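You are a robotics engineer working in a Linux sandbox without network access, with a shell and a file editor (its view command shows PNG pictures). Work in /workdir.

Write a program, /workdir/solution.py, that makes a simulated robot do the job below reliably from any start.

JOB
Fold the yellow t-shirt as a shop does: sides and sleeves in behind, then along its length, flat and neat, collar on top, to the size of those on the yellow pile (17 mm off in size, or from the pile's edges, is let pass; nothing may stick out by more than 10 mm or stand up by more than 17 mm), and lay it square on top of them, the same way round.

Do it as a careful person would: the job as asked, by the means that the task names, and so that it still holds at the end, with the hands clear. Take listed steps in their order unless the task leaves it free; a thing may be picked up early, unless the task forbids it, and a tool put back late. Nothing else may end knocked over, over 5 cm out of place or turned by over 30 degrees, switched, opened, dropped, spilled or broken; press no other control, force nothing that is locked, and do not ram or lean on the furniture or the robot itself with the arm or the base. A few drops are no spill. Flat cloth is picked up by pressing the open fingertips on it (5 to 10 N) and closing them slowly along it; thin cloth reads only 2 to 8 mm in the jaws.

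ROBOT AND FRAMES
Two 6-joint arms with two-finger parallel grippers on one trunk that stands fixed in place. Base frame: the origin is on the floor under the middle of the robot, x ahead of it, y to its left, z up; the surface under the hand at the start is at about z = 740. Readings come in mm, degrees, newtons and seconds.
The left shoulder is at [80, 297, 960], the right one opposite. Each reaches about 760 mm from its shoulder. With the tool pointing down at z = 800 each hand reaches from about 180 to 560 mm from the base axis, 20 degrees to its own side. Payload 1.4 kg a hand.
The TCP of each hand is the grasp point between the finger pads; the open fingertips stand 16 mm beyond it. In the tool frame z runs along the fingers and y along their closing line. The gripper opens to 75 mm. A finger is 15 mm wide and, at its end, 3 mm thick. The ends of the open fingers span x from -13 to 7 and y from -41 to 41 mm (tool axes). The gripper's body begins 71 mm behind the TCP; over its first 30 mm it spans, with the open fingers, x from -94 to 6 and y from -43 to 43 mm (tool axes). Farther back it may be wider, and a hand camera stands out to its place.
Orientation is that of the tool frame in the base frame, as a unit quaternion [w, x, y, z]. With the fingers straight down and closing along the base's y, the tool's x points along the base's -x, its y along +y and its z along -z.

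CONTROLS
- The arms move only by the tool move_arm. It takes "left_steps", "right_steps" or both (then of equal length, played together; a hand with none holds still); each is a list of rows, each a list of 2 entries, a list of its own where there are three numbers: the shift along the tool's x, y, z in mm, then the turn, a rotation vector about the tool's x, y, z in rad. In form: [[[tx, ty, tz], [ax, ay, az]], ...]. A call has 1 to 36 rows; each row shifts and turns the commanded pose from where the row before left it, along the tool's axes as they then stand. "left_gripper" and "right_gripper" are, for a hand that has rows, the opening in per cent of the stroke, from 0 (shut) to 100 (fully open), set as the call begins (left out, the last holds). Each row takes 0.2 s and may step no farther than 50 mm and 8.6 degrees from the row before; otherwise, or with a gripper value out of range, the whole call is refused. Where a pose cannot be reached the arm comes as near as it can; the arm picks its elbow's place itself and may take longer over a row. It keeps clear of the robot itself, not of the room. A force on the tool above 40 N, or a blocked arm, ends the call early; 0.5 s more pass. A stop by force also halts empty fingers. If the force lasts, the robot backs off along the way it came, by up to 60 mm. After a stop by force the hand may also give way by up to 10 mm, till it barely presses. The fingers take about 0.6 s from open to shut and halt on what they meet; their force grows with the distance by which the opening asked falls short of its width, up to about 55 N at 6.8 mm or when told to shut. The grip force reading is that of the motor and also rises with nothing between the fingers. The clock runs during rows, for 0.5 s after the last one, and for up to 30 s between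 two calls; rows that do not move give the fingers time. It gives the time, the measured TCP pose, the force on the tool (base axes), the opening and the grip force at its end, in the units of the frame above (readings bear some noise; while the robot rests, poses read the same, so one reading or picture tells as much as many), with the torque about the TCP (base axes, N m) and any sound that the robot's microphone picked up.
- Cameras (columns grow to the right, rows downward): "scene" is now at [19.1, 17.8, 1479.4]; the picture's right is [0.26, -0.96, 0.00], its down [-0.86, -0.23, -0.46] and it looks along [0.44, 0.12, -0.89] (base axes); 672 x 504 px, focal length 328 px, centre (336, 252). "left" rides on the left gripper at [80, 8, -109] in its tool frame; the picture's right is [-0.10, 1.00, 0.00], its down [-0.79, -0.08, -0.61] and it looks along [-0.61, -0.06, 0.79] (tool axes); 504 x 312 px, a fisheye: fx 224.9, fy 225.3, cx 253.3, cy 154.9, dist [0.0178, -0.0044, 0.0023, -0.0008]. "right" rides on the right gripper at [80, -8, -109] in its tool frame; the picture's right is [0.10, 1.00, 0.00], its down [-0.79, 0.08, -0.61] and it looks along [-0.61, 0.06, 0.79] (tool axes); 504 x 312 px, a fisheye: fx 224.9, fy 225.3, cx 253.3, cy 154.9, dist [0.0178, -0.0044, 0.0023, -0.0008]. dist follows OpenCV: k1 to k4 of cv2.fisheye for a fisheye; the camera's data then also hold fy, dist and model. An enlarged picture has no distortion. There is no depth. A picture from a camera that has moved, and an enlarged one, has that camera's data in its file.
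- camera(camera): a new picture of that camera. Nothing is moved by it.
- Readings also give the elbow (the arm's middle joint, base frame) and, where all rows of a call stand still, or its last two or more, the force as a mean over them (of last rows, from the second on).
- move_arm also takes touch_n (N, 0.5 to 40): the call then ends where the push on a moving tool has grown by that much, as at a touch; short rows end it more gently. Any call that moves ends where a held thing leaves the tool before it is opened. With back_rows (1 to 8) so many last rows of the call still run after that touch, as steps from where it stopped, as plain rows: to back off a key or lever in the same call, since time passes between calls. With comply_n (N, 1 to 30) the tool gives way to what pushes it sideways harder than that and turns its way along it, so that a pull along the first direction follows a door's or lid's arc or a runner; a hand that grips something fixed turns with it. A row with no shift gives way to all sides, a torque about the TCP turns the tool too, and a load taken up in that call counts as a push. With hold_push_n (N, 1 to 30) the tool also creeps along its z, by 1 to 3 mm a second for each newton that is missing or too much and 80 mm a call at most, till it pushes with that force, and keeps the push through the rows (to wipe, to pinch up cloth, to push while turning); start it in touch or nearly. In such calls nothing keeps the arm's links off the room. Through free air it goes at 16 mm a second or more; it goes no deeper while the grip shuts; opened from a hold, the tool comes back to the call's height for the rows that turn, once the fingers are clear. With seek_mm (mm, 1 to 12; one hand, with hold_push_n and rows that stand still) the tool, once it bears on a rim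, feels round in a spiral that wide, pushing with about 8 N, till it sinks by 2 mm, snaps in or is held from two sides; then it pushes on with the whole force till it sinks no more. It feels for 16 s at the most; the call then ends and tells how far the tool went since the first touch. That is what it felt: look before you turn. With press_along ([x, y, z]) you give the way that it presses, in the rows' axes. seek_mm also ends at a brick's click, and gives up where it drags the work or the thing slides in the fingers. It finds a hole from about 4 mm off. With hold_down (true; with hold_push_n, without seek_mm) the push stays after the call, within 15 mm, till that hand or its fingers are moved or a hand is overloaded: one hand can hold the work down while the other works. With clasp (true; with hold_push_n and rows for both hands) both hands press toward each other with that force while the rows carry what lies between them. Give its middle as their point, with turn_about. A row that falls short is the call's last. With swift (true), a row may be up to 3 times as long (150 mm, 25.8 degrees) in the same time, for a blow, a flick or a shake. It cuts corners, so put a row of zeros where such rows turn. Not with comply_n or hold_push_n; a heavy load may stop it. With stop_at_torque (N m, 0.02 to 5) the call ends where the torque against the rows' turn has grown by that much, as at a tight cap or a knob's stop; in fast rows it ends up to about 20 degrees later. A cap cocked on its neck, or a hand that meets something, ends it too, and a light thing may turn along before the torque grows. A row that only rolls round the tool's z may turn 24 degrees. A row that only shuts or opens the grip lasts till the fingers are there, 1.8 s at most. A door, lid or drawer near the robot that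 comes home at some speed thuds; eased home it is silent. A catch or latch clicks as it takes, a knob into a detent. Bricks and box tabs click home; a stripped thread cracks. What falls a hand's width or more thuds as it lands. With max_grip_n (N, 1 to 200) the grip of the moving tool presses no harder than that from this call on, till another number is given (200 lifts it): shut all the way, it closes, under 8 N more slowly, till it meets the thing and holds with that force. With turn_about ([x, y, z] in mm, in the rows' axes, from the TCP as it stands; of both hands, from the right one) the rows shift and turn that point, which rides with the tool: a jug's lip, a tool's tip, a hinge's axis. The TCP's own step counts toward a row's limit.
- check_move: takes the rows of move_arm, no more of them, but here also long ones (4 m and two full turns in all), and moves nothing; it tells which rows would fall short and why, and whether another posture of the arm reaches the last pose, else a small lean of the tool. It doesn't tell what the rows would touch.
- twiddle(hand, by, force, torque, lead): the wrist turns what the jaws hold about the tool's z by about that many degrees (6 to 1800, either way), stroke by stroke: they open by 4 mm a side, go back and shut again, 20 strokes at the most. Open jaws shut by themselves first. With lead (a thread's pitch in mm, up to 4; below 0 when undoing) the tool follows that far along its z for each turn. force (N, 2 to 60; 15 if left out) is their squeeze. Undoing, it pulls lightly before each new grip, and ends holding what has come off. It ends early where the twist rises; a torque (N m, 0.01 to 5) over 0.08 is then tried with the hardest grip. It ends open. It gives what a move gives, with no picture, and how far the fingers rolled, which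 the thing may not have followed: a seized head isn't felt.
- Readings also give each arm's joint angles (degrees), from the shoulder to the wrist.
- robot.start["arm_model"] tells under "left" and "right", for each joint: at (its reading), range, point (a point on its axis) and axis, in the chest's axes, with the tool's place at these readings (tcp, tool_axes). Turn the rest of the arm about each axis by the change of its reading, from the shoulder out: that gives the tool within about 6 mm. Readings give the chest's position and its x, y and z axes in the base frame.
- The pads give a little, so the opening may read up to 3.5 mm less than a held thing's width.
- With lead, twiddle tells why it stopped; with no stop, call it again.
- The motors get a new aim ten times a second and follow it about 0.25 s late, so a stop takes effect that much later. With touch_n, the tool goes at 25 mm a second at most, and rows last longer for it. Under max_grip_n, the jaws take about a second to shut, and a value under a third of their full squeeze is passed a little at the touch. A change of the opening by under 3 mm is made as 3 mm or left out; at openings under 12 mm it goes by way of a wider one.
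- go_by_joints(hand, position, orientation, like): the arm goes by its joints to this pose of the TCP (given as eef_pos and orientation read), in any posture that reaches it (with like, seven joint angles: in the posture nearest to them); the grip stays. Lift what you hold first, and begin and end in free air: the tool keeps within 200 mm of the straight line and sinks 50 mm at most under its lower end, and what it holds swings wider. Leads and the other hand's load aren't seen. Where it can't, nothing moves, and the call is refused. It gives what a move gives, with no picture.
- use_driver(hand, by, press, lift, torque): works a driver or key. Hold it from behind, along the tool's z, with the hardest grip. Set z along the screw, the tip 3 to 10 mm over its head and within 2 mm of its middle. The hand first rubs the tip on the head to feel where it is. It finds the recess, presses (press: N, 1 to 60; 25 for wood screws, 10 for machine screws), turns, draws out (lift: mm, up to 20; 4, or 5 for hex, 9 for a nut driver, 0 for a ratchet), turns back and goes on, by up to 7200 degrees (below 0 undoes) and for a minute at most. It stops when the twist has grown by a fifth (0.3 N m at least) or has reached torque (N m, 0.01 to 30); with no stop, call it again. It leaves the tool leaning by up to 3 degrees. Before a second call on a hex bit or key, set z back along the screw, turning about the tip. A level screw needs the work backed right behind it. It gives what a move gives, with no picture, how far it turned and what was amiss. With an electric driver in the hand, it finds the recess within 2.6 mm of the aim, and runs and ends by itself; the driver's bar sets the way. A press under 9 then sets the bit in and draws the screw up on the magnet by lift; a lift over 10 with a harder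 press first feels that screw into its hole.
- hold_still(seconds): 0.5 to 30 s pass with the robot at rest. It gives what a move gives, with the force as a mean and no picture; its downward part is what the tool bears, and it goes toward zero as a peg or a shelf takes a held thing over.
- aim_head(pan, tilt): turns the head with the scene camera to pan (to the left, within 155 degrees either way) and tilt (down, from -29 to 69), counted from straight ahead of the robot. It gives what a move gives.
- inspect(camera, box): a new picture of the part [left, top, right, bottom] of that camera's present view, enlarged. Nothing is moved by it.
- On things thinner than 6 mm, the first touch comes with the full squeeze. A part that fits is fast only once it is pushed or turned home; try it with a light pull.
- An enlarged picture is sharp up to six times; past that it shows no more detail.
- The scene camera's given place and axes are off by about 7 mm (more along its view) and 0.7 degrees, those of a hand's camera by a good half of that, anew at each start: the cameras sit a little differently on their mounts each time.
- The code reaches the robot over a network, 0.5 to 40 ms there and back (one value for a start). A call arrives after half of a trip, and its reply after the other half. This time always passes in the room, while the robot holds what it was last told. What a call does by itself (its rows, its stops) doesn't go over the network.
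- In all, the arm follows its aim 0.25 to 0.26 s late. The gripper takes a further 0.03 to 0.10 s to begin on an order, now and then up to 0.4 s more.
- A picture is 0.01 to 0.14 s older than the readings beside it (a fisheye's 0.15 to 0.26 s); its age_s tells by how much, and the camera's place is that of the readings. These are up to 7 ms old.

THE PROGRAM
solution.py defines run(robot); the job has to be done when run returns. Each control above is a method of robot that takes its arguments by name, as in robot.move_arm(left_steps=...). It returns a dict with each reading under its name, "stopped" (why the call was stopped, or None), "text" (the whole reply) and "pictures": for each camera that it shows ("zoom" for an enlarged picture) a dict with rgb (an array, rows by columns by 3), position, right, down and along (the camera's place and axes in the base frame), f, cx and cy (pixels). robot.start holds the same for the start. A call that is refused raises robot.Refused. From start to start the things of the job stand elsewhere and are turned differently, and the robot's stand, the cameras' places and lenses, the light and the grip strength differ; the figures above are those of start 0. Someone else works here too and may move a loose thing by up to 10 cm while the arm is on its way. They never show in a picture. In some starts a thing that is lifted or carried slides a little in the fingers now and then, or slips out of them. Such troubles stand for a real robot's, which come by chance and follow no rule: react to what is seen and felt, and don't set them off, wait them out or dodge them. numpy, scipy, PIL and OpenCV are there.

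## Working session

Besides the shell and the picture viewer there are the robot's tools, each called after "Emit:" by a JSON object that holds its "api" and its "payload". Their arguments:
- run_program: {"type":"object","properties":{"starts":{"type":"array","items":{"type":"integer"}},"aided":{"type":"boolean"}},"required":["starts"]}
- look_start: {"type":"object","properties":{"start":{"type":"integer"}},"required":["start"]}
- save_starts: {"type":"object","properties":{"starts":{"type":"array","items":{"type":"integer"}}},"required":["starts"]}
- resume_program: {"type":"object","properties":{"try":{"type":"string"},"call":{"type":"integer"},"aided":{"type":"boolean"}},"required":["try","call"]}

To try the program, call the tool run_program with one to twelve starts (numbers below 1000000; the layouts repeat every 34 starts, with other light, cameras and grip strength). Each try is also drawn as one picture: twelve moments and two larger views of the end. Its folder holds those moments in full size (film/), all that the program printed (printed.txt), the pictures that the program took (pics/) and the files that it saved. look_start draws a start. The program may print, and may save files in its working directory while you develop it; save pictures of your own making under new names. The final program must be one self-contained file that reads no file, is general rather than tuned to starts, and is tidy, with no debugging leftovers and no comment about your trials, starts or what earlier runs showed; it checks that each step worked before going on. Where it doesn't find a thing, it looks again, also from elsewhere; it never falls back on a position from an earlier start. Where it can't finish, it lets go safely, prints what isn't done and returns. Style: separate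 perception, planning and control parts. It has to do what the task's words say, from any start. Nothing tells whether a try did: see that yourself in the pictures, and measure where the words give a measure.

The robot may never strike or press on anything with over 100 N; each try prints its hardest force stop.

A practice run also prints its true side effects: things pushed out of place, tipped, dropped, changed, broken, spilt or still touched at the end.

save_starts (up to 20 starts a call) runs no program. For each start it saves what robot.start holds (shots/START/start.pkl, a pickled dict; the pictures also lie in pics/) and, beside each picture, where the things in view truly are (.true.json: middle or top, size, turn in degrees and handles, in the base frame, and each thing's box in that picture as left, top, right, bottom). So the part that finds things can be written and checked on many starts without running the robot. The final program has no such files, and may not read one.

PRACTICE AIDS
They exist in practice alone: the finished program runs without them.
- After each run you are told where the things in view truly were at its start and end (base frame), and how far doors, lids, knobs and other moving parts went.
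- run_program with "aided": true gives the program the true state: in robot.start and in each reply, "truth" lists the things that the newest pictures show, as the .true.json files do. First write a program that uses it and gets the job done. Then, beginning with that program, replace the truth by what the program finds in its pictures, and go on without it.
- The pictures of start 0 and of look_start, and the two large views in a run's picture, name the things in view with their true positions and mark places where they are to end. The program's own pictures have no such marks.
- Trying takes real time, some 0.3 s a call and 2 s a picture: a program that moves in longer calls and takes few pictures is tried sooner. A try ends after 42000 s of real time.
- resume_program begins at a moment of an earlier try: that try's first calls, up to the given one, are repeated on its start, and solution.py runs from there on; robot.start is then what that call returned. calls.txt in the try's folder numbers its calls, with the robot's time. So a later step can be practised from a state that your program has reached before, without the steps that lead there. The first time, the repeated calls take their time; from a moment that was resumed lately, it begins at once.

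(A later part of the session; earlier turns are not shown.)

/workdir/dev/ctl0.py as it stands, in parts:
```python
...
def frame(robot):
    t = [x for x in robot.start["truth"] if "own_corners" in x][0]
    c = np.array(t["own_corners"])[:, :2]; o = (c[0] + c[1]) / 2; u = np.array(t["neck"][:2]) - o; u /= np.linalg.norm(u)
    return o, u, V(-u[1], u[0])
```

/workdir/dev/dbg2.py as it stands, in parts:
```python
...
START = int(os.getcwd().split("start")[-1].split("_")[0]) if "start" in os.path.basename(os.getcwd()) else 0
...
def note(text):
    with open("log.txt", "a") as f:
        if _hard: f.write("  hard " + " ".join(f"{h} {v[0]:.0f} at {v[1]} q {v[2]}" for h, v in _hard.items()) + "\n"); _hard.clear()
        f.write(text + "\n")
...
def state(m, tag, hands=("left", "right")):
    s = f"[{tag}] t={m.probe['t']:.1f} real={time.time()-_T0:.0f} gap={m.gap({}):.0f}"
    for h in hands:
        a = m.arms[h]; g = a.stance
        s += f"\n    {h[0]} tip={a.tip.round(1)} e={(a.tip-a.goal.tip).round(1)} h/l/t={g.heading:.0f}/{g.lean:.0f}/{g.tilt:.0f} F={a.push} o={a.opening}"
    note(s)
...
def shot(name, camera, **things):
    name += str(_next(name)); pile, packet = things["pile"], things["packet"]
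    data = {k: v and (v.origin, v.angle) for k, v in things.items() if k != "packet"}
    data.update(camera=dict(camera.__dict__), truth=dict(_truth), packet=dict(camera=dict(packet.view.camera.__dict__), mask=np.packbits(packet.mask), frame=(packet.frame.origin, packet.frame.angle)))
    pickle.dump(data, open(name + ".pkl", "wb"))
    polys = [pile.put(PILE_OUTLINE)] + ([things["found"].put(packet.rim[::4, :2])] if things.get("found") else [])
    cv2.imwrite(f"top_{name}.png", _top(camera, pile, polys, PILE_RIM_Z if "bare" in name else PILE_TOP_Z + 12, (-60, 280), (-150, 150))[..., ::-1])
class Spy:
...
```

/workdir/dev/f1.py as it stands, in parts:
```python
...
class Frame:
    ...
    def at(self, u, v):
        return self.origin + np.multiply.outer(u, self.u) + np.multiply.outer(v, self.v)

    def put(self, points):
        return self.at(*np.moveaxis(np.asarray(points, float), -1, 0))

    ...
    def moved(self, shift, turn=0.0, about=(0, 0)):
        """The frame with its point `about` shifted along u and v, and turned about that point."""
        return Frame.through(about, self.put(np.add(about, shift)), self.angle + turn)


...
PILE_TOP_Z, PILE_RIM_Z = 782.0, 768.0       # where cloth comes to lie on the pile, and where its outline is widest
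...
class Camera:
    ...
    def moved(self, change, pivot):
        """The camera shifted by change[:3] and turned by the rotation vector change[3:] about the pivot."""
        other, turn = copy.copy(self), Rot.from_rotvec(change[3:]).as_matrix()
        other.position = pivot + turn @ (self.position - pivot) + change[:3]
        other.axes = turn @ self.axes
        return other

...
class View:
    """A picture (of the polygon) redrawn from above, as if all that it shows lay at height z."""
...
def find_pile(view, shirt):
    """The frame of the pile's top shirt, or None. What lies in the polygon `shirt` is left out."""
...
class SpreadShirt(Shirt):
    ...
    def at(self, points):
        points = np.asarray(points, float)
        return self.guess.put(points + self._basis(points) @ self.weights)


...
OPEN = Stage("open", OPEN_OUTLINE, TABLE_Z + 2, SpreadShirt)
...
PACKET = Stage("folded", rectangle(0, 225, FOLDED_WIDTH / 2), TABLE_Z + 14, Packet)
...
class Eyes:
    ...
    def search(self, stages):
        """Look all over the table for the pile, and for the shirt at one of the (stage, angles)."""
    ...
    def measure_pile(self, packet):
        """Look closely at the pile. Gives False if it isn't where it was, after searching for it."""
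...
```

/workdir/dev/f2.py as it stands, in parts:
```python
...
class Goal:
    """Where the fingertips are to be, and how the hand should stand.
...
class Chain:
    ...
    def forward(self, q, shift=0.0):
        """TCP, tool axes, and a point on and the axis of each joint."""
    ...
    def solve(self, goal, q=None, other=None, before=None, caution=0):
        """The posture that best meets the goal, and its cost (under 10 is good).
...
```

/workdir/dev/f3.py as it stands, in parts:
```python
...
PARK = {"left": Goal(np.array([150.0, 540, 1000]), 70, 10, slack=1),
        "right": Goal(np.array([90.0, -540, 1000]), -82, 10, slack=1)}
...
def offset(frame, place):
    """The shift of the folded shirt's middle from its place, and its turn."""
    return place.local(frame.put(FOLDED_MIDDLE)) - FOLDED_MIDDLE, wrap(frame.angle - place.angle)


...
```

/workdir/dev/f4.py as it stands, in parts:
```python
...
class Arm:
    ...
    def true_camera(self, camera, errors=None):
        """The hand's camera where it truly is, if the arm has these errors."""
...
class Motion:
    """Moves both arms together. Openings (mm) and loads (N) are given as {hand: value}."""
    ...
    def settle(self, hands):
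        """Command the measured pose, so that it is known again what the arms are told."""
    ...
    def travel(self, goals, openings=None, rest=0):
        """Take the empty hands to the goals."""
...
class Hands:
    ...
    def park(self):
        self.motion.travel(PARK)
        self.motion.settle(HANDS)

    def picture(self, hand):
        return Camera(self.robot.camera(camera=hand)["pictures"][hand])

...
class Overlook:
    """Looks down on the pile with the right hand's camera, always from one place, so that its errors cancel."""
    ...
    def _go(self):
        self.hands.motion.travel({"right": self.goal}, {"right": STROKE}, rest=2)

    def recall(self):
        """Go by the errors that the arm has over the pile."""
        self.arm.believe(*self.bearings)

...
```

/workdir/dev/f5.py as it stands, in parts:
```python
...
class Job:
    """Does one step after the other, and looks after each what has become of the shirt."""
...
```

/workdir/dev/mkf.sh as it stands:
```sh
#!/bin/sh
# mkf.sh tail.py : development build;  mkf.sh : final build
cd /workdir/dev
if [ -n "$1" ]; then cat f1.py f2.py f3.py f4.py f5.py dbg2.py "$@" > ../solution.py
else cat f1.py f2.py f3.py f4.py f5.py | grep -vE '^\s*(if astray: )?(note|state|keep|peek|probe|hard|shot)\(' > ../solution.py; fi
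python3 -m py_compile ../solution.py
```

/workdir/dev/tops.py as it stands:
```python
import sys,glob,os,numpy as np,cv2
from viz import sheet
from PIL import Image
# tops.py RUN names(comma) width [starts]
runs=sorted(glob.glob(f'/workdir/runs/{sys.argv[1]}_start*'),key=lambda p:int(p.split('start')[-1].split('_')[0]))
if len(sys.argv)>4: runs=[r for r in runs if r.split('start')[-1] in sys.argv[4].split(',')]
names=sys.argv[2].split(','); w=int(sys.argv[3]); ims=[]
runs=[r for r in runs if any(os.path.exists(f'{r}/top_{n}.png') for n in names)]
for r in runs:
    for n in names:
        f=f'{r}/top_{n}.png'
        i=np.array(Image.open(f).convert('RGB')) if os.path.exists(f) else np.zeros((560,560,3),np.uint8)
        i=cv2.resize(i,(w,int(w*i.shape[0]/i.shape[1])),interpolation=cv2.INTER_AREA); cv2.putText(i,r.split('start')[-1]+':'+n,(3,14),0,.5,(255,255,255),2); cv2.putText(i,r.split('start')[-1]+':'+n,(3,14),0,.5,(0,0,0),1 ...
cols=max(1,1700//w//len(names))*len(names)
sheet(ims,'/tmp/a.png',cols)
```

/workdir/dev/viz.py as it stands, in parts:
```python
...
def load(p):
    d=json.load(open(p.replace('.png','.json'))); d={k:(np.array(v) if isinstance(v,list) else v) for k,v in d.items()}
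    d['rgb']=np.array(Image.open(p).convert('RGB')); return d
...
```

```bash
cd /workdir/dev; cat > d1.py <<'EOF'

def run(robot):
    robot = Spy(robot)
    job = Job(robot); job.hands.park()
    shirt = job.eyes.search([(OPEN, range(-180, 180, 4))])
    class P: pass
    packet = P(); packet.frame = shirt.frame.moved((100, 0)); packet.view = shirt.view; packet.mask = shirt.mask; packet.length, packet.width = 330, 380
    job.eyes.measure_pile(packet)
    try:
        o = Overlook(job.hands, job.eyes.pile, packet)
        state(job.hands.motion, "overlook", ["right"])
        note(f"BARE {offset(o.pile, o.mapped)}")
        for k, (u, v) in enumerate(((50, -90), (150, 90), (50, 250))):
            job.hands.motion.travel({"right": Goal(np.r_[o.pile.at(u, v), 880], o.pile.angle, 10, slack=0.3)}, {"right": 30.0})
            o.recall(); o._go()
            camera = o.arm.true_camera(job.hands.picture("right"))
            pile = find_pile(View(camera, PILE_RIM_Z), packet.frame.put(PACKET.outline))
            state(job.hands.motion, "again", ["right"])
            note(f"AGAIN {pile and offset(pile, o.pile)}")
            shot("bare", camera, mapped=o.mapped, pile=o.pile, packet=packet)
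    except Setback as s:
        note(f"SETBACK {s}")
EOF
./mkf.sh d1.py
```

```text
(no output)
```

Emit:
{"api": "run_program", "payload": {"starts": [20,24,30,32,7,12,14,10,5,16,28,3], "aided": true}}

```text
start 20: the program ran to its end; ended at 25 s after 20 calls; force stops 0; side effects: none; picture: runs/028_start20/film.png
truly, at the start (base frame, mm): yellow t-shirt middle [522.0, 41.0, 742.0], its own corners (two of the hem, then the upper outer ends) [[256.0, 145.0, 742.0], [339.0, -178.0, 742.0], [695.0, -176.0, 743.0], [571.0, 313.0, 743.0]], the middle of its top edge [719.0, 91.0, 742.0], 100% lying open; folded yellow t-shirt middle [526.0, -349.0, 771.0], turned -106.0 degrees; folded yellow t-shirt middle [536.0, -349.0, 750.0], turned -109.0 degrees
truly, at the end (base frame, mm): yellow t-shirt middle [522.0, 41.0, 742.0], its own corners (two of the hem, then the upper outer ends) [[256.0, 145.0, 742.0], [339.0, -178.0, 742.0], [695.0, -176.0, 743.0], [571.0, 313.0, 743.0]], the middle of its top edge [719.0, 91.0, 742.0], 100% lying open; folded yellow t-shirt middle [526.0, -349.0, 771.0], turned -106.0 degrees; folded yellow t-shirt middle [536.0, -349.0, 750.0], turned -109.0 degrees

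start 24: the program ran to its end; ended at 26 s after 20 calls; force stops 0; side effects: none; picture: runs/028_start24/film.png
truly, at the start (base frame, mm): yellow t-shirt middle [518.0, 116.0, 742.0], its own corners (two of the hem, then the upper outer ends) [[264.0, 245.0, 742.0], [314.0, -84.0, 742.0], [670.0, -116.0, 743.0], [593.0, 383.0, 743.0]], the middle of its top edge [719.0, 147.0, 742.0], 100% lying open
truly, at the end (base frame, mm): yellow t-shirt middle [518.0, 116.0, 742.0], its own corners (two of the hem, then the upper outer ends) [[264.0, 245.0, 742.0], [314.0, -84.0, 742.0], [670.0, -116.0, 743.0], [593.0, 383.0, 743.0]], the middle of its top edge [719.0, 147.0, 742.0], 100% lying open; folded yellow t-shirt middle [535.0, -418.0, 771.0], turned -115.0 degrees; folded yellow t-shirt middle [544.0, -414.0, 750.0], turned -118.0 degrees

start 30: the program ran to its end; ended at 25 s after 20 calls; force stops 0; side effects: none; picture: runs/028_start30/film.png
truly, at the start (base frame, mm): yellow t-shirt middle [510.0, 132.0, 742.0], its own corners (two of the hem, then the upper outer ends) [[265.0, 277.0, 742.0], [294.0, -54.0, 742.0], [646.0, -110.0, 743.0], [602.0, 393.0, 743.0]], the middle of its top edge [712.0, 149.0, 742.0], 100% lying open; folded yellow t-shirt middle [484.0, -344.0, 771.0], turned -110.0 degrees; folded yellow t-shirt middle [493.0, -341.0, 750.0], turned -113.0 degrees
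truly, at the end (base frame, mm): yellow t-shirt middle [510.0, 132.0, 742.0], its own corners (two of the hem, then the upper outer ends) [[265.0, 277.0, 742.0], [294.0, -54.0, 742.0], [646.0, -110.0, 743.0], [602.0, 393.0, 743.0]], the middle of its top edge [712.0, 149.0, 742.0], 100% lying open; folded yellow t-shirt middle [484.0, -344.0, 771.0], turned -110.0 degrees; folded yellow t-shirt middle [493.0, -341.0, 750.0], turned -113.0 degrees

start 32: the program ran to its end; ended at 25 s after 20 calls; force stops 0; side effects: none; picture: runs/028_start32/film.png
truly, at the start (base frame, mm): yellow t-shirt middle [504.0, 61.0, 742.0], its own corners (two of the hem, then the upper outer ends) [[228.0, 133.0, 742.0], [348.0, -177.0, 742.0], [702.0, -133.0, 743.0], [520.0, 338.0, 743.0]], the middle of its top edge [693.0, 134.0, 742.0], 100% lying open; folded yellow t-shirt middle [452.0, -307.0, 771.0], turned -102.0 degrees; folded yellow t-shirt middle [462.0, -309.0, 750.0], turned -104.0 degrees
truly, at the end (base frame, mm): yellow t-shirt middle [504.0, 61.0, 742.0], its own corners (two of the hem, then the upper outer ends) [[228.0, 133.0, 742.0], [348.0, -177.0, 742.0], [702.0, -133.0, 743.0], [520.0, 338.0, 743.0]], the middle of its top edge [693.0, 134.0, 742.0], 100% lying open; folded yellow t-shirt middle [452.0, -307.0, 771.0], turned -102.0 degrees; folded yellow t-shirt middle [462.0, -309.0, 750.0], turned -104.0 degrees

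start 7: the program ran to its end; ended at 23 s after 19 calls; force stops 0; side effects: none; picture: runs/028_start7/film.png
truly, at the start (base frame, mm): yellow t-shirt middle [435.0, -7.0, 742.0], its own corners (two of the hem, then the upper outer ends) [[192.0, 143.0, 742.0], [216.0, -190.0, 742.0], [568.0, -250.0, 743.0], [531.0, 253.0, 743.0]], the middle of its top edge [637.0, 8.0, 742.0], 100% lying open; folded yellow t-shirt middle [309.0, -401.0, 771.0], turned -117.0 degrees; folded yellow t-shirt middle [317.0, -397.0, 750.0], turned -120.0 degrees
truly, at the end (base frame, mm): yellow t-shirt middle [435.0, -7.0, 742.0], its own corners (two of the hem, then the upper outer ends) [[192.0, 143.0, 742.0], [216.0, -190.0, 742.0], [568.0, -250.0, 743.0], [531.0, 253.0, 743.0]], the middle of its top edge [637.0, 8.0, 742.0], 100% lying open; folded yellow t-shirt middle [309.0, -401.0, 771.0], turned -117.0 degrees; folded yellow t-shirt middle [317.0, -397.0, 750.0], turned -120.0 degrees

start 12: the program ran to its end; ended at 23 s after 19 calls; force stops 0; side effects: none; picture: runs/028_start12/film.png
truly, at the start (base frame, mm): yellow t-shirt middle [458.0, 91.0, 742.0], its own corners (two of the hem, then the upper outer ends) [[181.0, 158.0, 742.0], [306.0, -150.0, 742.0], [659.0, -99.0, 743.0], [469.0, 368.0, 743.0]], the middle of its top edge [646.0, 168.0, 742.0], 100% lying open; folded yellow t-shirt middle [365.0, -348.0, 771.0], turned -110.0 degrees; folded yellow t-shirt middle [375.0, -345.0, 750.0], turned -113.0 degrees
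truly, at the end (base frame, mm): yellow t-shirt middle [458.0, 91.0, 742.0], its own corners (two of the hem, then the upper outer ends) [[181.0, 158.0, 742.0], [306.0, -150.0, 742.0], [659.0, -99.0, 743.0], [469.0, 368.0, 743.0]], the middle of its top edge [646.0, 168.0, 742.0], 100% lying open; folded yellow t-shirt middle [365.0, -348.0, 771.0], turned -110.0 degrees; folded yellow t-shirt middle [375.0, -345.0, 750.0], turned -113.0 degrees

start 14: the program ran to its end; ended at 24 s after 20 calls; force stops 0; side effects: none; picture: runs/028_start14/film.png
truly, at the start (base frame, mm): yellow t-shirt middle [483.0, 10.0, 742.0], its own corners (two of the hem, then the upper outer ends) [[292.0, 222.0, 742.0], [221.0, -104.0, 742.0], [541.0, -261.0, 743.0], [649.0, 232.0, 743.0]], the middle of its top edge [681.0, -33.0, 742.0], 100% lying open; folded yellow t-shirt middle [275.0, -351.0, 771.0], turned -87.0 degrees; folded yellow t-shirt middle [286.0, -346.0, 750.0], turned -90.0 degrees
truly, at the end (base frame, mm): yellow t-shirt middle [483.0, 10.0, 742.0], its own corners (two of the hem, then the upper outer ends) [[292.0, 222.0, 742.0], [221.0, -104.0, 742.0], [541.0, -261.0, 743.0], [649.0, 232.0, 743.0]], the middle of its top edge [681.0, -33.0, 742.0], 100% lying open; folded yellow t-shirt middle [275.0, -351.0, 771.0], turned -87.0 degrees; folded yellow t-shirt middle [286.0, -346.0, 750.0], turned -90.0 degrees

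start 10: the program ran to its end; ended at 26 s after 20 calls; force stops 0; side effects: none; picture: runs/028_start10/film.png
truly, at the start (base frame, mm): yellow t-shirt middle [444.0, 75.0, 742.0], its own corners (two of the hem, then the upper outer ends) [[222.0, 253.0, 742.0], [204.0, -79.0, 742.0], [545.0, -183.0, 743.0], [572.0, 321.0, 743.0]], the middle of its top edge [647.0, 64.0, 742.0], 100% lying open; folded yellow t-shirt middle [317.0, -292.0, 771.0], turned -60.0 degrees; folded yellow t-shirt middle [323.0, -287.0, 750.0], turned -63.0 degrees
truly, at the end (base frame, mm): yellow t-shirt middle [444.0, 75.0, 742.0], its own corners (two of the hem, then the upper outer ends) [[222.0, 253.0, 742.0], [204.0, -79.0, 742.0], [545.0, -183.0, 743.0], [572.0, 321.0, 743.0]], the middle of its top edge [647.0, 64.0, 742.0], 100% lying open; folded yellow t-shirt middle [317.0, -292.0, 771.0], turned -60.0 degrees; folded yellow t-shirt middle [323.0, -287.0, 750.0], turned -63.0 degrees

start 5: the program ran to its end; ended at 24 s after 19 calls; force stops 0; side effects: none; picture: runs/028_start5/film.png
truly, at the start (base frame, mm): yellow t-shirt middle [453.0, -51.0, 742.0], its own corners (two of the hem, then the upper outer ends) [[182.0, 38.0, 742.0], [282.0, -280.0, 742.0], [637.0, -257.0, 742.0], [486.0, 224.0, 743.0]], the middle of its top edge [646.0, 10.0, 742.0], 100% lying open; folded yellow t-shirt middle [370.0, -526.0, 771.0], turned -108.0 degrees; folded yellow t-shirt middle [379.0, -524.0, 750.0], turned -110.0 degrees
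truly, at the end (base frame, mm): yellow t-shirt middle [453.0, -51.0, 742.0], its own corners (two of the hem, then the upper outer ends) [[182.0, 38.0, 742.0], [282.0, -280.0, 742.0], [637.0, -257.0, 742.0], [486.0, 224.0, 743.0]], the middle of its top edge [646.0, 10.0, 742.0], 100% lying open; folded yellow t-shirt middle [370.0, -526.0, 771.0], turned -108.0 degrees; folded yellow t-shirt middle [379.0, -524.0, 750.0], turned -110.0 degrees

start 16: the program ran to its end; ended at 25 s after 20 calls; force stops 0; side effects: none; picture: runs/028_start16/film.png
truly, at the start (base frame, mm): yellow t-shirt middle [495.0, -29.0, 742.0], its own corners (two of the hem, then the upper outer ends) [[218.0, 41.0, 742.0], [340.0, -269.0, 742.0], [694.0, -223.0, 743.0], [509.0, 247.0, 743.0]], the middle of its top edge [684.0, 45.0, 742.0], 100% lying open; folded yellow t-shirt middle [479.0, -476.0, 771.0], turned -76.0 degrees
truly, at the end (base frame, mm): yellow t-shirt middle [495.0, -29.0, 742.0], its own corners (two of the hem, then the upper outer ends) [[218.0, 41.0, 742.0], [340.0, -269.0, 742.0], [694.0, -223.0, 743.0], [509.0, 247.0, 743.0]], the middle of its top edge [684.0, 45.0, 742.0], 100% lying open; folded yellow t-shirt middle [479.0, -476.0, 771.0], turned -76.0 degrees; folded yellow t-shirt middle [489.0, -463.0, 750.0], turned -78.0 degrees

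start 28: the program ran to its end; ended at 26 s after 23 calls; force stops 0; side effects: none; picture: runs/028_start28/film.png
truly, at the start (base frame, mm): yellow t-shirt middle [469.0, -29.0, 742.0], its own corners (two of the hem, then the upper outer ends) [[192.0, 40.0, 742.0], [316.0, -269.0, 742.0], [668.0, -220.0, 743.0], [482.0, 248.0, 743.0]], the middle of its top edge [657.0, 47.0, 742.0], 100% lying open; folded yellow t-shirt middle [313.0, -513.0, 771.0], turned -84.0 degrees; folded yellow t-shirt middle [325.0, -504.0, 750.0], turned -86.0 degrees
truly, at the end (base frame, mm): yellow t-shirt middle [469.0, -29.0, 742.0], its own corners (two of the hem, then the upper outer ends) [[192.0, 40.0, 742.0], [316.0, -269.0, 742.0], [668.0, -220.0, 743.0], [482.0, 248.0, 743.0]], the middle of its top edge [657.0, 47.0, 742.0], 100% lying open; folded yellow t-shirt middle [313.0, -513.0, 771.0], turned -84.0 degrees; folded yellow t-shirt middle [325.0, -504.0, 750.0], turned -86.0 degrees

start 3: the program ran to its end; ended at 24 s after 20 calls; force stops 0; side effects: none; picture: runs/028_start3/film.png
truly, at the start (base frame, mm): yellow t-shirt middle [474.0, -21.0, 742.0], its own corners (two of the hem, then the upper outer ends) [[215.0, 98.0, 742.0], [279.0, -229.0, 742.0], [635.0, -246.0, 743.0], [538.0, 249.0, 743.0]], the middle of its top edge [673.0, 18.0, 742.0], 100% lying open; folded yellow t-shirt middle [370.0, -378.0, 771.0], turned -84.0 degrees; folded yellow t-shirt middle [382.0, -369.0, 750.0], turned -86.0 degrees
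truly, at the end (base frame, mm): yellow t-shirt middle [474.0, -21.0, 742.0], its own corners (two of the hem, then the upper outer ends) [[215.0, 98.0, 742.0], [279.0, -229.0, 742.0], [635.0, -246.0, 743.0], [538.0, 249.0, 743.0]], the middle of its top edge [673.0, 18.0, 742.0], 100% lying open; folded yellow t-shirt middle [370.0, -378.0, 771.0], turned -84.0 degrees; folded yellow t-shirt middle [382.0, -369.0, 750.0], turned -86.0 degrees
```

```bash
cd /workdir/runs; for d in 028_start*; do echo "== $d"; grep -vE 'TRUTH|area|^open' $d/log.txt | cut -c1-170; done; cd /workdir/dev; python3 tops.py 028 bare1 300
```

```text
== 028_start10
  SLAB top ([317, -292, 771], 30, 0)
  SLAB bottom ([323, -287, 750], 27, 0)
SEARCH open aim -10 rough [226.5  94.4] -4 pile (array([ 326.8, -294.7]), 29.4)
PILE (array([ 325. , -295.7]), 29.1)
  right sees: change [-5.  -0.2  6.8] [-0.8 -0.  -2.4] share 0.66 n 299 surprise 2
[overlook] t=13.1 real=31 gap=452
    r tip=[ 260.6 -322.4  966.5] e=[-18.6  -1.1  -0.5] h/l/t=27/-10/1 F=-0.8 o=75.0
BARE (array([1.1, 1.8]), 0.4642967785289329)
[again] t=16.7 real=40 gap=452
    r tip=[ 275.5 -322.5  967.6] e=[-3.6 -1.2  0.6] h/l/t=29/-10/0 F=-1.3 o=75.0
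AGAIN (array([-0.4,  0.2]), -0.3018588281802579)
[again] t=20.3 real=51 gap=452
    r tip=[ 273.8 -323.6  969.2] e=[-5.3 -2.3  2.2] h/l/t=30/-10/1 F=-1.5 o=74.8
AGAIN (array([-1.9, -0.1]), -0.5309813060869146)
  hard right 136 at [ 151. -105.  880.] q [ 46.  12. 118.  65.  61. -33.]
[again] t=25.6 real=62 gap=452
    r tip=[ 275.6 -321.   968.9] e=[-3.6  0.3  1.9] h/l/t=28/-10/0 F=-1.7 o=74.6
AGAIN (array([-0.2, -1.2]), -0.968701120875977)
== 028_start12
  SLAB top ([365, -348, 771], -20, 0)
  SLAB bottom ([375, -345, 750], -23, 0)
SEARCH open aim -10 rough [245.3  15.4] 20 pile (array([ 361.2, -345.3]), -21.1)
PILE (array([ 360.8, -345.8]), -20.8)
  right sees: change [5.3 3.3 9.2] [ 1.3  0.9 -3.6] share 0.88 n 428 surprise 7
[overlook] t=10.6 real=22 gap=473
    r tip=[ 308.7 -316.2  976.4] e=[3.1 8.6 9.4] h/l/t=-25/-7/1 F=-2.1 o=75.0
BARE (array([1.3, 0.5]), 1.0617914316780457)
[again] t=14.1 real=32 gap=475
    r tip=[ 303.7 -323.1  968. ] e=[-1.9  1.7  1. ] h/l/t=-21/-9/0 F=-1.2 o=74.4
AGAIN (array([-1.7,  0.6]), 0.08798543249619684)
[again] t=17.9 real=39 gap=475
    r tip=[ 304.2 -321.9  967.2] e=[-1.4  2.9  0.2] h/l/t=-20/-9/0 F=-1.5 o=75.0
AGAIN (array([ 1.7, -0. ]), 0.2542085363645583)
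[again] t=23.1 real=50 gap=475
    r tip=[ 300.5 -323.   964.5] e=[-5.1  1.9 -2.5] h/l/t=-21/-9/0 F=1.1 o=74.6
AGAIN (array([1.7, 0.9]), 0.5338256271184036)
== 028_start14
  SLAB top ([275, -351, 771], 3, 0)
  SLAB bottom ([286, -346, 750], 0, 0)
SEARCH open aim -10 rough [248.8  58.9] -12 pile (array([ 266.1, -348.3]), 2.6)
PILE (array([ 264.4, -348. ]), 2.2)
  right sees: change [-5.6  8.4  6.3] [ 0.1  1.1 -4.1] share 1.00 n 314 surprise 5
[overlook] t=11.5 real=26 gap=453
    r tip=[ 197.  -341.8  972.2] e=[-10.5   8.4   5.2] h/l/t=-2/-6/-0 F=0.6 o=75.1
BARE (array([0.8, 0.4]), -0.17816767872233186)
[again] t=15.0 real=34 gap=459
    r tip=[ 206.  -351.4  966.2] e=[-1.5 -1.2 -0.8] h/l/t=2/-9/-0 F=-1.3 o=75.1
AGAIN (array([-1.8, -0.5]), -0.0216677935053724)
[again] t=18.7 real=43 gap=458
    r tip=[ 204.3 -349.9  966.7] e=[-3.2  0.3 -0.3] h/l/t=3/-9/-0 F=-2.0 o=74.5
AGAIN (array([-0.7, -0.5]), 0.5471142552658819)
[again] t=23.6 real=54 gap=458
    r tip=[ 204.3 -349.7  966.8] e=[-3.2  0.5 -0.2] h/l/t=3/-9/0 F=-1.9 o=74.5
AGAIN (array([0.5, 2.7]), 0.23356548151426182)
== 028_start16
SEARCH open aim -10 rough [ 275.3 -104.6] 20 pile (array([ 460.6, -466.5]), 13.8)
PILE (array([ 461.1, -466.5]), 13.6)
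  SLAB top ([479, -476, 771], 14, 0)
  SLAB bottom ([489, -463, 750], 12, 0)
  right sees: change [-7.3 21.6  0. ] [2.2 2.  0.6] share 0.99 n 359 surprise 4
[overlook] t=12.0 real=26 gap=528
    r tip=[ 365.2 -463.5  965.9] e=[-8.8 24.  -1.1] h/l/t=15/-0/2 F=-1.5 o=75.0
BARE (array([0.8, 0.3]), 0.706152168842408)
[again] t=15.7 real=34 gap=528
    r tip=[ 370.  -484.7  965.7] e=[-3.9  2.8 -1.3] h/l/t=13/-2/-1 F=1.7 o=75.0
AGAIN (array([ 1.1, -2.4]), -0.4602087812099569)
[again] t=19.8 real=43 gap=528
    r tip=[ 371.  -489.3  965.7] e=[-3.  -1.8 -1.3] h/l/t=14/-1/-1 F=-0.6 o=75.0
AGAIN (array([ 2.1, -3. ]), -0.5106077047485655)
[again] t=24.8 real=54 gap=528
    r tip=[ 369.4 -489.5  966.8] e=[-4.6 -2.  -0.2] h/l/t=14/-1/-1 F=-2.0 o=75.0
AGAIN (array([-1.1, -1. ]), -0.36961513243292643)
== 028_start20
SEARCH open aim -10 rough [300.6 -17.9] 16 pile (array([ 525.6, -353.5]), -17.0)
PILE (array([ 526.5, -354.4]), -16.6)
  SLAB top ([526, -349, 771], -16, 0)
  SLAB bottom ([536, -349, 750], -19, 0)
  right sees: change [ 1.3 -5.9  3.4] [-0.9  2.6  1.8] share 0.95 n 414 surprise 7
[overlook] t=12.0 real=32 gap=490
    r tip=[ 427.5 -323.   969.6] e=[-2.9  2.7  2.6] h/l/t=-15/-0/-1 F=-1.0 o=74.9
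BARE (array([1.6, 1.3]), 0.47400960789150304)
[again] t=15.6 real=40 gap=492
    r tip=[ 425.1 -324.1  967.2] e=[-5.3  1.6  0.2] h/l/t=-17/-1/0 F=-2.0 o=74.9
AGAIN (array([-1.9,  1.5]), -0.4202001336109049)
[again] t=19.9 real=49 gap=491
    r tip=[ 422.3 -325.   967.2] e=[-8.1  0.7  0.2] h/l/t=-16/-1/-0 F=1.8 o=74.9
AGAIN (array([0.7, 0.7]), -0.10852093876707158)
[again] t=25.3 real=61 gap=493
    r tip=[ 423.3 -327.3  967.5] e=[-7.1 -1.7  0.5] h/l/t=-16/-2/-0 F=0.9 o=74.9
AGAIN (array([0.4, 2.2]), -0.14188207494734684)
== 028_start24
SEARCH open aim -10 rough [294.2  90.2] 8 pile (array([ 539.4, -407.6]), -24.7)
PILE (array([ 540.1, -407.5]), -25.1)
  SLAB top ([535, -418, 771], -25, 0)
  SLAB bottom ([544, -414, 750], -28, 0)
  right sees: change [7.3 3.6 7.9] [-1.  -1.1  1.6] share 0.94 n 376 surprise 2
[overlook] t=12.7 real=33 gap=509
    r tip=[ 447.8 -354.8  975. ] e=[6.1 6.5 8. ] h/l/t=-24/5/-0 F=-1.0 o=75.0
BARE (array([1.3, 0.1]), 1.0169976505165153)
[again] t=16.3 real=41 gap=511
    r tip=[ 437.8 -357.7  973.8] e=[-3.9  3.6  6.8] h/l/t=-25/4/0 F=-1.4 o=75.0
AGAIN (array([0.4, 1.9]), 0.9268103495863897)
[again] t=20.7 real=48 gap=513
    r tip=[ 437.4 -358.1  964.4] e=[-4.3  3.3 -2.6] h/l/t=-24/3/0 F=0.9 o=74.9
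AGAIN (array([1.6, 3. ]), 0.8845308590476293)
[again] t=26.1 real=62 gap=514
    r tip=[ 437.4 -358.4  966.6] e=[-4.3  2.9 -0.4] h/l/t=-25/3/0 F=1.0 o=74.8
AGAIN (array([1.5, 3.8]), 1.0709784903402522)
== 028_start28
  SLAB top ([313, -513, 771], 6, 0)
  SLAB bottom ([325, -504, 750], 4, 0)
SEARCH open aim -10 rough [ 263.3 -110.6] 20 pile (array([ 311.2, -529.5]), 5.8)
PILE (array([ 310.7, -529.3]), 5.8)
  right sees: change [-0.4 -2.3  2.8] [-1.6  0.9 -0.3] share 0.91 n 365 surprise 1
[overlook] t=12.2 real=33 gap=532
    r tip=[ 250.5 -536.   969.8] e=[-2.6 -0.8  2.8] h/l/t=7/-8/-1 F=-1.0 o=75.1
BARE (array([1.5, 1.7]), 0.35810985744188883)
[again] t=15.7 real=40 gap=532
    r tip=[ 249.7 -532.9  969. ] e=[-3.4  2.3  2. ] h/l/t=6/-7/-0 F=-0.6 o=75.1
AGAIN (array([-0.8, -1.1]), -0.3908197763167607)
[again] t=19.6 real=48 gap=532
    r tip=[ 250.3 -532.6  966.2] e=[-2.8  2.6 -0.8] h/l/t=7/-7/0 F=-1.3 o=74.5
AGAIN (array([-2.6, -0.6]), -0.3683278813923039)
  SHORT [('right', "row 9 (row 9: the arm would meet the robot's body; short by 23.0 mm and 2.0 degrees)")]
  SHORT [('right', "row 1 (row 1: the arm would meet the robot's body; short by 12.0 mm and 2.0 degrees)")]
  SHORT [('right', "row 1 (row 1: the arm would meet the robot's body; short by 12.0 mm and 2.0 degrees)")]
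SETBACK an arm didn't get where it should
== 028_start3
  SLAB top ([370, -378, 771], 6, 0)
  SLAB bottom ([382, -369, 750], 4, 0)
SEARCH open aim -10 rough [248.8 -68.9] 12 pile (array([ 365. , -390.4]), 5.3)
PILE (array([ 364.3, -390.9]), 5.2)
  right sees: change [-2.4 -0.7  6.2] [-0.4  2.4  1.3] share 0.71 n 383 surprise 4
[overlook] t=11.9 real=26 gap=488
    r tip=[ 297.9 -395.6  973.6] e=[-6.6  0.7  6.6] h/l/t=7/-9/0 F=-1.7 o=74.9
BARE (array([1.8, 0.8]), 0.8788412630343316)
[again] t=15.5 real=34 gap=491
    r tip=[ 299.2 -394.4  970. ] e=[-5.4  2.   3. ] h/l/t=5/-10/0 F=-0.8 o=74.9
AGAIN (array([-2.8,  0.3]), -0.26473801129395724)
[again] t=19.3 real=42 gap=493
    r tip=[ 302.1 -397.4  966.6] e=[-2.4 -1.1 -0.4] h/l/t=6/-10/0 F=-1.3 o=74.9
AGAIN (array([-0.2,  0. ]), -0.02498521208343618)
[again] t=24.0 real=52 gap=492
    r tip=[ 300.7 -395.6  968.2] e=[-3.9  0.8  1.2] h/l/t=5/-9/0 F=-1.6 o=74.6
AGAIN (array([-0.6,  4.1]), 0.36601421295949876)
== 028_start30
SEARCH open aim -10 rough [286.5 123.6] 4 pile (array([ 492.8, -338.9]), -19.4)
PILE (array([ 492.8, -338.2]), -20.1)
  SLAB top ([484, -344, 771], -20, 0)
  SLAB bottom ([493, -341, 750], -23, 0)
  right sees: change [6.5 2.5 0.5] [0.3 1.4 1. ] share 0.87 n 421 surprise 4
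[overlook] t=12.4 real=33 gap=480
    r tip=[ 411.1 -299.2  968.8] e=[2.  8.4 1.8] h/l/t=-19/-1/1 F=-1.5 o=75.1
BARE (array([2.2, 0.8]), 1.1242884754697116)
[again] t=15.9 real=41 gap=481
    r tip=[ 407.6 -303.5  969.2] e=[-1.5  4.1  2.2] h/l/t=-20/-1/1 F=-1.4 o=75.1
AGAIN (array([-2.1,  1.2]), 0.4659218571183885)
[again] t=19.9 real=48 gap=481
    r tip=[ 401.5 -304.7  966.5] e=[-7.6  2.9 -0.5] h/l/t=-20/-2/0 F=0.4 o=75.1
AGAIN (array([1.6, 0.9]), 0.5942966081890404)
[again] t=25.2 real=61 gap=484
    r tip=[ 400.9 -309.9  964.5] e=[-8.2 -2.3 -2.5] h/l/t=-20/-2/0 F=0.6 o=74.7
AGAIN (array([1.5, 1.2]), 0.13617995432409202)
== 028_start32
SEARCH open aim -10 rough [281.3  -2.6] 20 pile (array([ 438.8, -284.4]), -11.7)
PILE (array([ 439.7, -285. ]), -12.1)
  SLAB top ([452, -307, 771], -12, 0)
  SLAB bottom ([462, -309, 750], -14, 0)
  right sees: change [-4.8 14.4  9. ] [ 0.8 -0.1 -1.1] share 0.70 n 418 surprise 4
[overlook] t=12.3 real=33 gap=459
    r tip=[ 359.8 -251.5  974.7] e=[-8.3 18.2  7.7] h/l/t=-13/-3/1 F=-2.0 o=75.1
BARE (array([-0.2,  0.8]), 0.8348428623189648)
[again] t=15.9 real=41 gap=466
    r tip=[ 366.4 -266.9  966.9] e=[-1.7  2.8 -0.1] h/l/t=-12/-4/0 F=-2.0 o=74.5
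AGAIN (array([-2.4,  1.8]), 0.3469080185574285)
[again] t=19.8 real=50 gap=466
    r tip=[ 365.2 -269.9  965.9] e=[-2.9 -0.2 -1.1] h/l/t=-11/-4/0 F=1.4 o=75.1
AGAIN (array([2.2, 1.5]), 0.466081941213929)
[again] t=25.1 real=64 gap=467
    r tip=[ 364.4 -270.7  964.6] e=[-3.7 -0.9 -2.4] h/l/t=-12/-4/-0 F=0.6 o=75.1
AGAIN (array([2.5, 2. ]), 0.41299234965299547)
== 028_start5
  SLAB top ([370, -526, 771], -18, 0)
  SLAB bottom ([379, -524, 750], -20, 0)
SEARCH open aim -10 rough [ 216.6 -119.9] 16 pile (array([ 352.4, -536.4]), -17.6)
PILE (array([ 351.9, -536.9]), -17.9)
  right sees: change [-4.   3.5  5.9] [ 1.6  1.7 -2.7] share 0.95 n 409 surprise 4
[overlook] t=11.4 real=30 gap=532
    r tip=[ 273.7 -510.1  972. ] e=[-9.3  4.5  5. ] h/l/t=-19/-5/1 F=-0.8 o=74.9
BARE (array([1.8, 0.7]), 1.1361086459273508)
[again] t=15.0 real=38 gap=531
    r tip=[ 281.3 -514.4  964.1] e=[-1.7  0.2 -2.9] h/l/t=-18/-6/-0 F=-1.6 o=74.9
AGAIN (array([ 1.2, -0.2]), 0.01934026497076502)
[again] t=19.2 real=46 gap=531
    r tip=[ 280.2 -512.   965.3] e=[-2.9  2.6 -1.7] h/l/t=-17/-7/-0 F=-1.3 o=74.6
AGAIN (array([ 1.2, -0.7]), -0.0017580026122061554)
[again] t=23.9 real=57 gap=531
    r tip=[ 277.6 -508.8  964.4] e=[-5.4  5.8 -2.6] h/l/t=-18/-6/0 F=-0.9 o=74.9
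AGAIN (array([-0.3,  3. ]), -0.05676749204343423)
== 028_start7
  SLAB top ([309, -401, 771], -27, 0)
  SLAB bottom ([317, -397, 750], -30, 0)
SEARCH open aim -10 rough [214.5 -20.4] 4 pile (array([ 315.6, -402.7]), -27.0)
PILE (array([ 314.6, -402.5]), -27.1)
  right sees: change [ 19.5 -12.1   4.4] [-2.  -3.8 -2.3] share 0.98 n 413 surprise 4
[overlook] t=10.3 real=23 gap=482
    r tip=[ 286.6 -386.   977.1] e=[21.7 -8.9 10.1] h/l/t=-30/-2/1 F=1.0 o=75.0
BARE (array([ 0.9, -0.1]), 0.16110047475811484)
[again] t=14.0 real=32 gap=476
    r tip=[ 262.  -378.8  965.7] e=[-2.9 -1.7 -1.3] h/l/t=-28/-4/-1 F=-1.9 o=74.7
AGAIN (array([-0.2, -3.1]), 0.21892408495330073)
[again] t=17.6 real=40 gap=475
    r tip=[ 263.7 -375.3  968.4] e=[-1.2  1.7  1.4] h/l/t=-26/-4/0 F=-1.9 o=74.9
AGAIN (array([ 0.9, -0.8]), 1.0952484250020973)
[again] t=22.7 real=53 gap=474
    r tip=[ 261.  -374.7  966.8] e=[-3.9  2.4 -0.2] h/l/t=-26/-4/0 F=1.1 o=75.0
AGAIN (array([1. , 0.5]), 1.1411375251253162)
```

View /tmp/a.png

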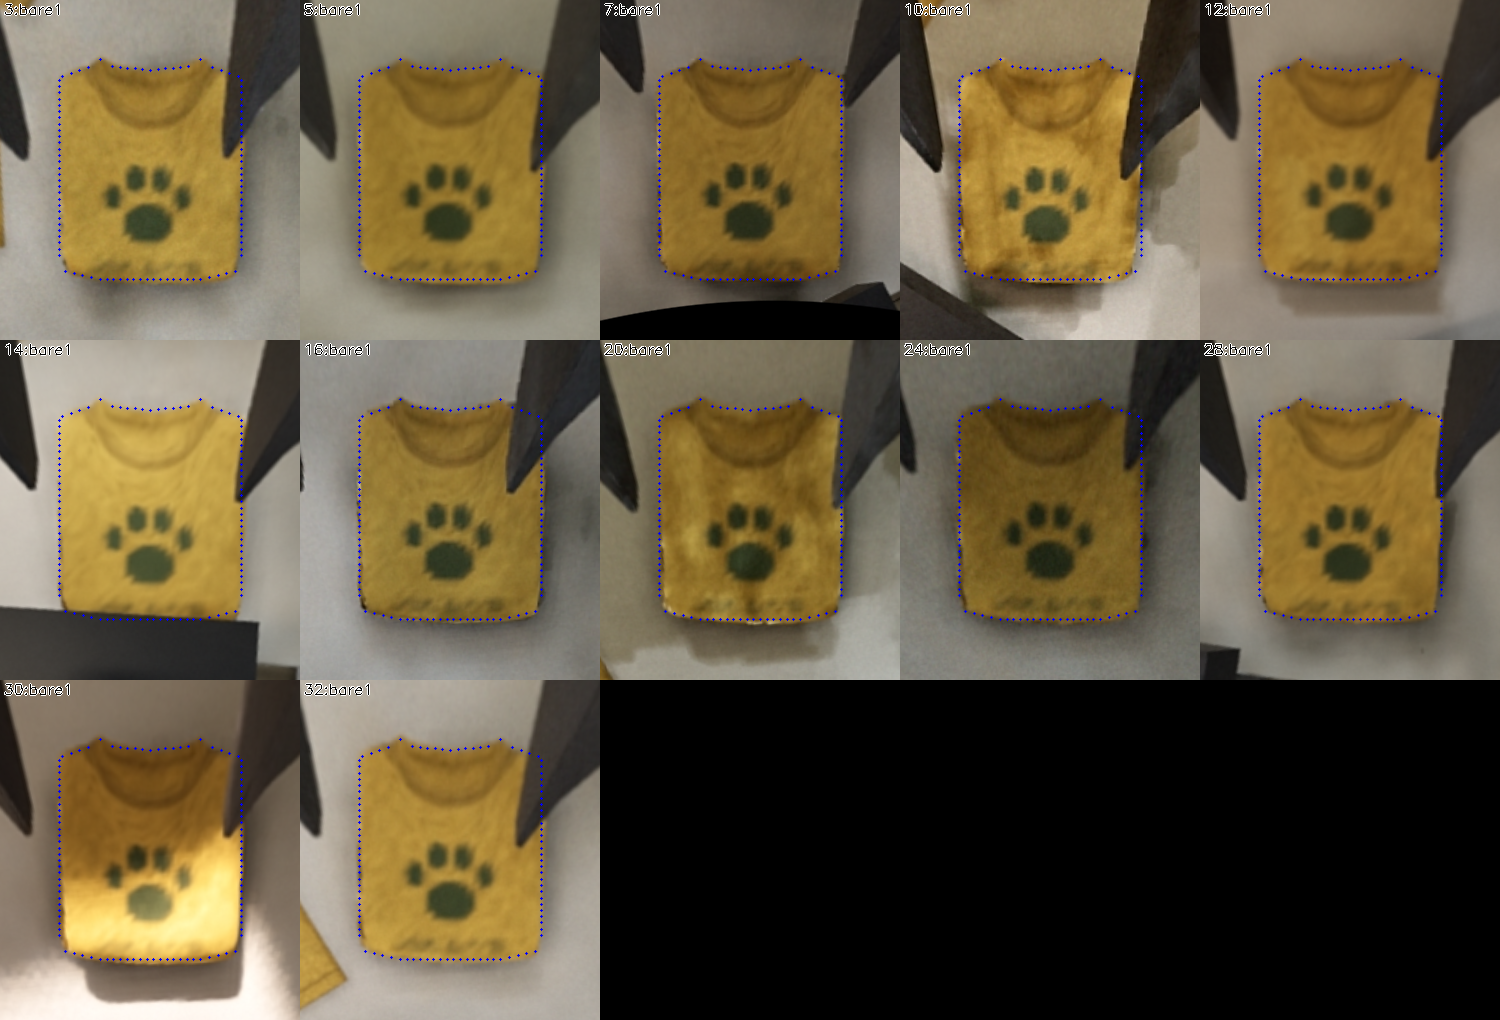

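```bash
cd /workdir/dev; cat fit8.py fit9.py | head -60; python3 -c "
import pickle,collections,re
d=pickle.load(open('coll.pkl','rb')); print(type(d),len(d)); print(d[0] if isinstance(d,list) else d.keys())"; cat p6.py; tail -12 /workdir/runs/028_start28/calls.txt | cut -c1-300
```

```text
exec(open('t2.py').read().split("if __name__")[0]+open('kin.py').read())
np.set_printoptions(precision=2)
def ik(C,p,T,q):
    for _ in range(8):
        a,A,pts,ax=C.forward(q); J=np.vstack([cross(ax,a-pts).T,ax.T*100])
        q=q+np.linalg.solve(J.T@J+1e-3*np.eye(6),J.T@np.r_[p-a,100*Rot.from_matrix(T@A.T).as_rotvec()])
    return q
for s in (0,1,2,3,4):
    D,pics,st=pickle.load(open(f'../runs/007_start{s}/data.pkl','rb'))
    for h in HANDS:
        C=Chain(st,h); E=[];TAU=[]
        for d in D:
            r=d['r']; q=np.radians(np.array(r[h+'_joint angles'])[Chain.JOINTS])
            qm=ik(C,np.array(r[h+'_eef_pos']),quaternion_matrix(r[h+'_orientation']),q); qc=ik(C,*d['cmd'][h],q)
            a,A,pts,ax=C.forward(qm); J=np.vstack([cross(ax,a-pts).T/1000,ax.T])
            E.append(qc-qm); TAU.append(-J.T@np.r_[r[h+'_contact_force'],r[h+'_ft_torque']])
        E,TAU=np.array(E),np.array(TAU)
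        print(s,h,np.array([np.polyfit(E[:,j],TAU[:,j],1)[0] for j in range(6)]),np.array([np.corrcoef(E[:,j],TAU[:,j])[0,1] for j in range(6)]),np.array([np.polyfit(E[:,j],TAU[:,j],1)[1] for j in range(6)]))
exec(open('t2.py').read().split("if __name__")[0]+open('kin.py').read())
import re
def ik(C,p,T,q):
    for _ in range(6):
        a,A,pts,ax=C.forward(q); J=np.vstack([cross(ax,a-pts).T,ax.T*100])
        q=q+np.linalg.solve(J.T@J+1e-1*np.eye(6),J.T@np.r_[p-a,100*Rot.from_matrix(T@A.T).as_rotvec()])
    return q
out=[];ok=[]
for s in (0,1,2):
    d=pickle.load(open(f'../runs/009_start{s}/data.pkl','rb')); st=d['start']
    if s==0: print(st['arm_model']['left']['range'])
    for h,q,poses,text in d['body']:
        C=Chain(st,h); m=re.search(r'\(row (\d+): the arm would meet the robot',text)
        if not m and 'every' not in text: continue
        n=int(m[1]) if m else len(poses); G=[]
        for p,T in poses[:n]:
            q=ik(C,p,T,q); tcp,tool,_,_=C.forward(q)
            c=np.vstack([tcp+HAND_BALLS[:,:3]@tool.T]); g=np.linalg.norm(c-np.clip(c,*PLATE),axis=1)-HAND_BALLS[:,3]
            b=C.balls(q)[11:]; g2=np.linalg.norm(b-np.clip(b,*PLATE),axis=1)-ARM_BALLS[11:,4]
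            G.append((g.min(),g.argmin(),g2.min(),g2.argmin()+11,*tcp))
        (out if m else ok).append(G[-1] if m else min(G))
print(np.array(sorted(out))[-25:].round()); print(np.percentile(np.array(out)[:,[0,2]],[0,10,50,90,100],axis=0)); print(np.array(sorted(ok))[:6].round())
<class 'tuple'> 2
import re
def run(robot):
    m = Motion(robot); rng = np.random.default_rng(START); data = []
    home = {"left": Goal(np.array([330.0, 420, 950]), 20, 10, slack=1), "right": Goal(np.array([330.0, -420, 950]), -20, 10, slack=1)}
    m.travel(home); C = {h: m.arms[h].chain for h in HANDS}
    def rows(h, poses):
        last, out = m.arms[h].command, []
        for p in poses:
            out.append([(last[1].T @ (p[0] - last[0])).tolist(), Rot.from_matrix(last[1].T @ p[1]).as_rotvec().tolist()]); last = p
        return out
    t0 = time.time(); n = 0
    while time.time() - t0 < 200:
        ends = {}; mid = np.array([rng.uniform(280, 560), rng.uniform(-200, 200), rng.choice([750, rng.uniform(750, 1080)])])
        for h in HANDS:
            tip = mid + np.r_[rng.uniform(-200, 200), rng.uniform(-120, 120), rng.choice([0, rng.uniform(0, 80)])]
            b = C[h].points[0]; bearing = np.degrees(np.arctan2(tip[1] - b[1], tip[0] - b[0]))
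            ends[h], miss = C[h].solve(Goal(tip, bearing + rng.uniform(-95, 95), rng.uniform(-25, 40), slack=rng.choice([0, 1])))
            if miss > 30 or tip[0] < 200: ends = None; break
        if not ends: continue
        share = rng.choice([0.0, 0.5, 1.0]); sh = {"left": share, "right": 1 - share}
        def at(a): return {h: ends[h] - np.r_[a * sh[h], 0, 0, 0, 0, 0] for h in HANDS}
        A = np.linspace(1.6, -0.4, 60); G = np.array([m.clearance(at(a)) for a in A])
        if G[0] < 130 or G.min() > -20: continue
        a0, a1 = A[np.argmax(G < 130) - 1], A[np.argmax(G < -20)]
        way = [at(a) for a in np.linspace(a0, a1, 30)]
        pre = [{h: m.arms[h].q + (way[0][h] - m.arms[h].q) * s for h in HANDS} for s in np.linspace(0, 1, 7)[1:-1]]
        try: r = robot.check_move(**{h + "_steps": rows(h, [C[h].forward(w[h])[:2] for w in pre + way]) for h in HANDS})
        except robot.Refused as e: note("refused " + str(e)[:200]); continue
        if n < 4: note(r["text"]); note(str(list(r)))
        n += 1; data.append((pre + way, r["text"]))
    body = []; t0 = time.time()
    while time.time() - t0 < 40:
        h = rng.choice(HANDS); y = C[h].side * rng.uniform(-250, 520); z = rng.uniform(745, 900); b = C[h].points[0]
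        g = Goal(np.array([340, y, z]), np.degrees(np.arctan2(y - b[1], 150)) + rng.uniform(-80, 80), rng.uniform(-30, 40))
        q, miss = C[h].solve(g)
        if miss > 20: continue
        poses = [C[h].forward(m.arms[h].q + (q - m.arms[h].q) * s)[:2] for s in np.linspace(0, 1, 6)[1:]]
        poses += [(poses[-1][0] - (8 * i, 0, 0), poses[-1][1]) for i in range(1, 30)]
        try: body.append((h, q, poses, robot.check_move(**{h + "_steps": rows(h, poses)})["text"]))
        except robot.Refused as e: pass
    pickle.dump(dict(data=data, body=body, start={k: v for k, v in robot.start.items() if k != "pictures"}), open("data.pkl", "wb"))
12 13.8 s move_arm
13 15.7 s move_arm
14 15.7 s camera
15 17.4 s move_arm
16 19.6 s move_arm
17 19.6 s camera
18 22.1 s move_arm
19 22.8 s go_by_joints
20 23.5 s move_arm
21 24.3 s go_by_joints
22 25.0 s move_arm
23 25.7 s go_by_jointsTraceback (most recent call last):
  File "<string>", line 3, in <module>
    d=pickle.load(open('coll.pkl','rb')); print(type(d),len(d)); print(d[0] if isinstance(d,list) else d.keys())
                                                                                                       ^^^^^^
AttributeError: 'tuple' object has no attribute 'keys'
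```

```bash
cd /workdir/dev; cat > d2.py <<'EOF'

def run(robot):
    m = Motion(robot); rng = np.random.default_rng(START); data = []
    m.travel(PARK); m.travel({"right": Goal(np.array([380.0, -350, 930]), 0, 5)}); m.settle(["right"])
    C = m.chains["right"]
    def rows(poses):
        last, out = m.arms["right"].command, []
        for p in poses:
            out.append([(last[1].T @ (p[0] - last[0])).tolist(), Rot.from_matrix(last[1].T @ p[1]).as_rotvec().tolist()]); last = p
        return out
    t0 = time.time()
    while time.time() - t0 < 100:
        g = Goal(np.array([335, rng.uniform(-520, -150), rng.uniform(780, 1000)]), rng.uniform(-35, 35), rng.uniform(-25, 15), rng.uniform(-15, 25))
        q, miss = C.solve(g)
        if miss > 20: continue
        poses = [C.forward(m.arms["right"].q + (q - m.arms["right"].q) * s)[:2] for s in np.linspace(0, 1, 5)[1:]]
        poses += [(poses[-1][0] - (6 * i, 0, 0), poses[-1][1]) for i in range(1, 32)]
        try: data.append((q, poses, robot.check_move(right_steps=rows(poses))["text"]))
        except robot.Refused as e: note(str(e))
    pickle.dump(dict(data=data, start={k: v for k, v in robot.start.items() if k != "pictures"}), open("data.pkl", "wb"))
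EOF
./mkf.sh d2.py
```

```text
(no output)
```

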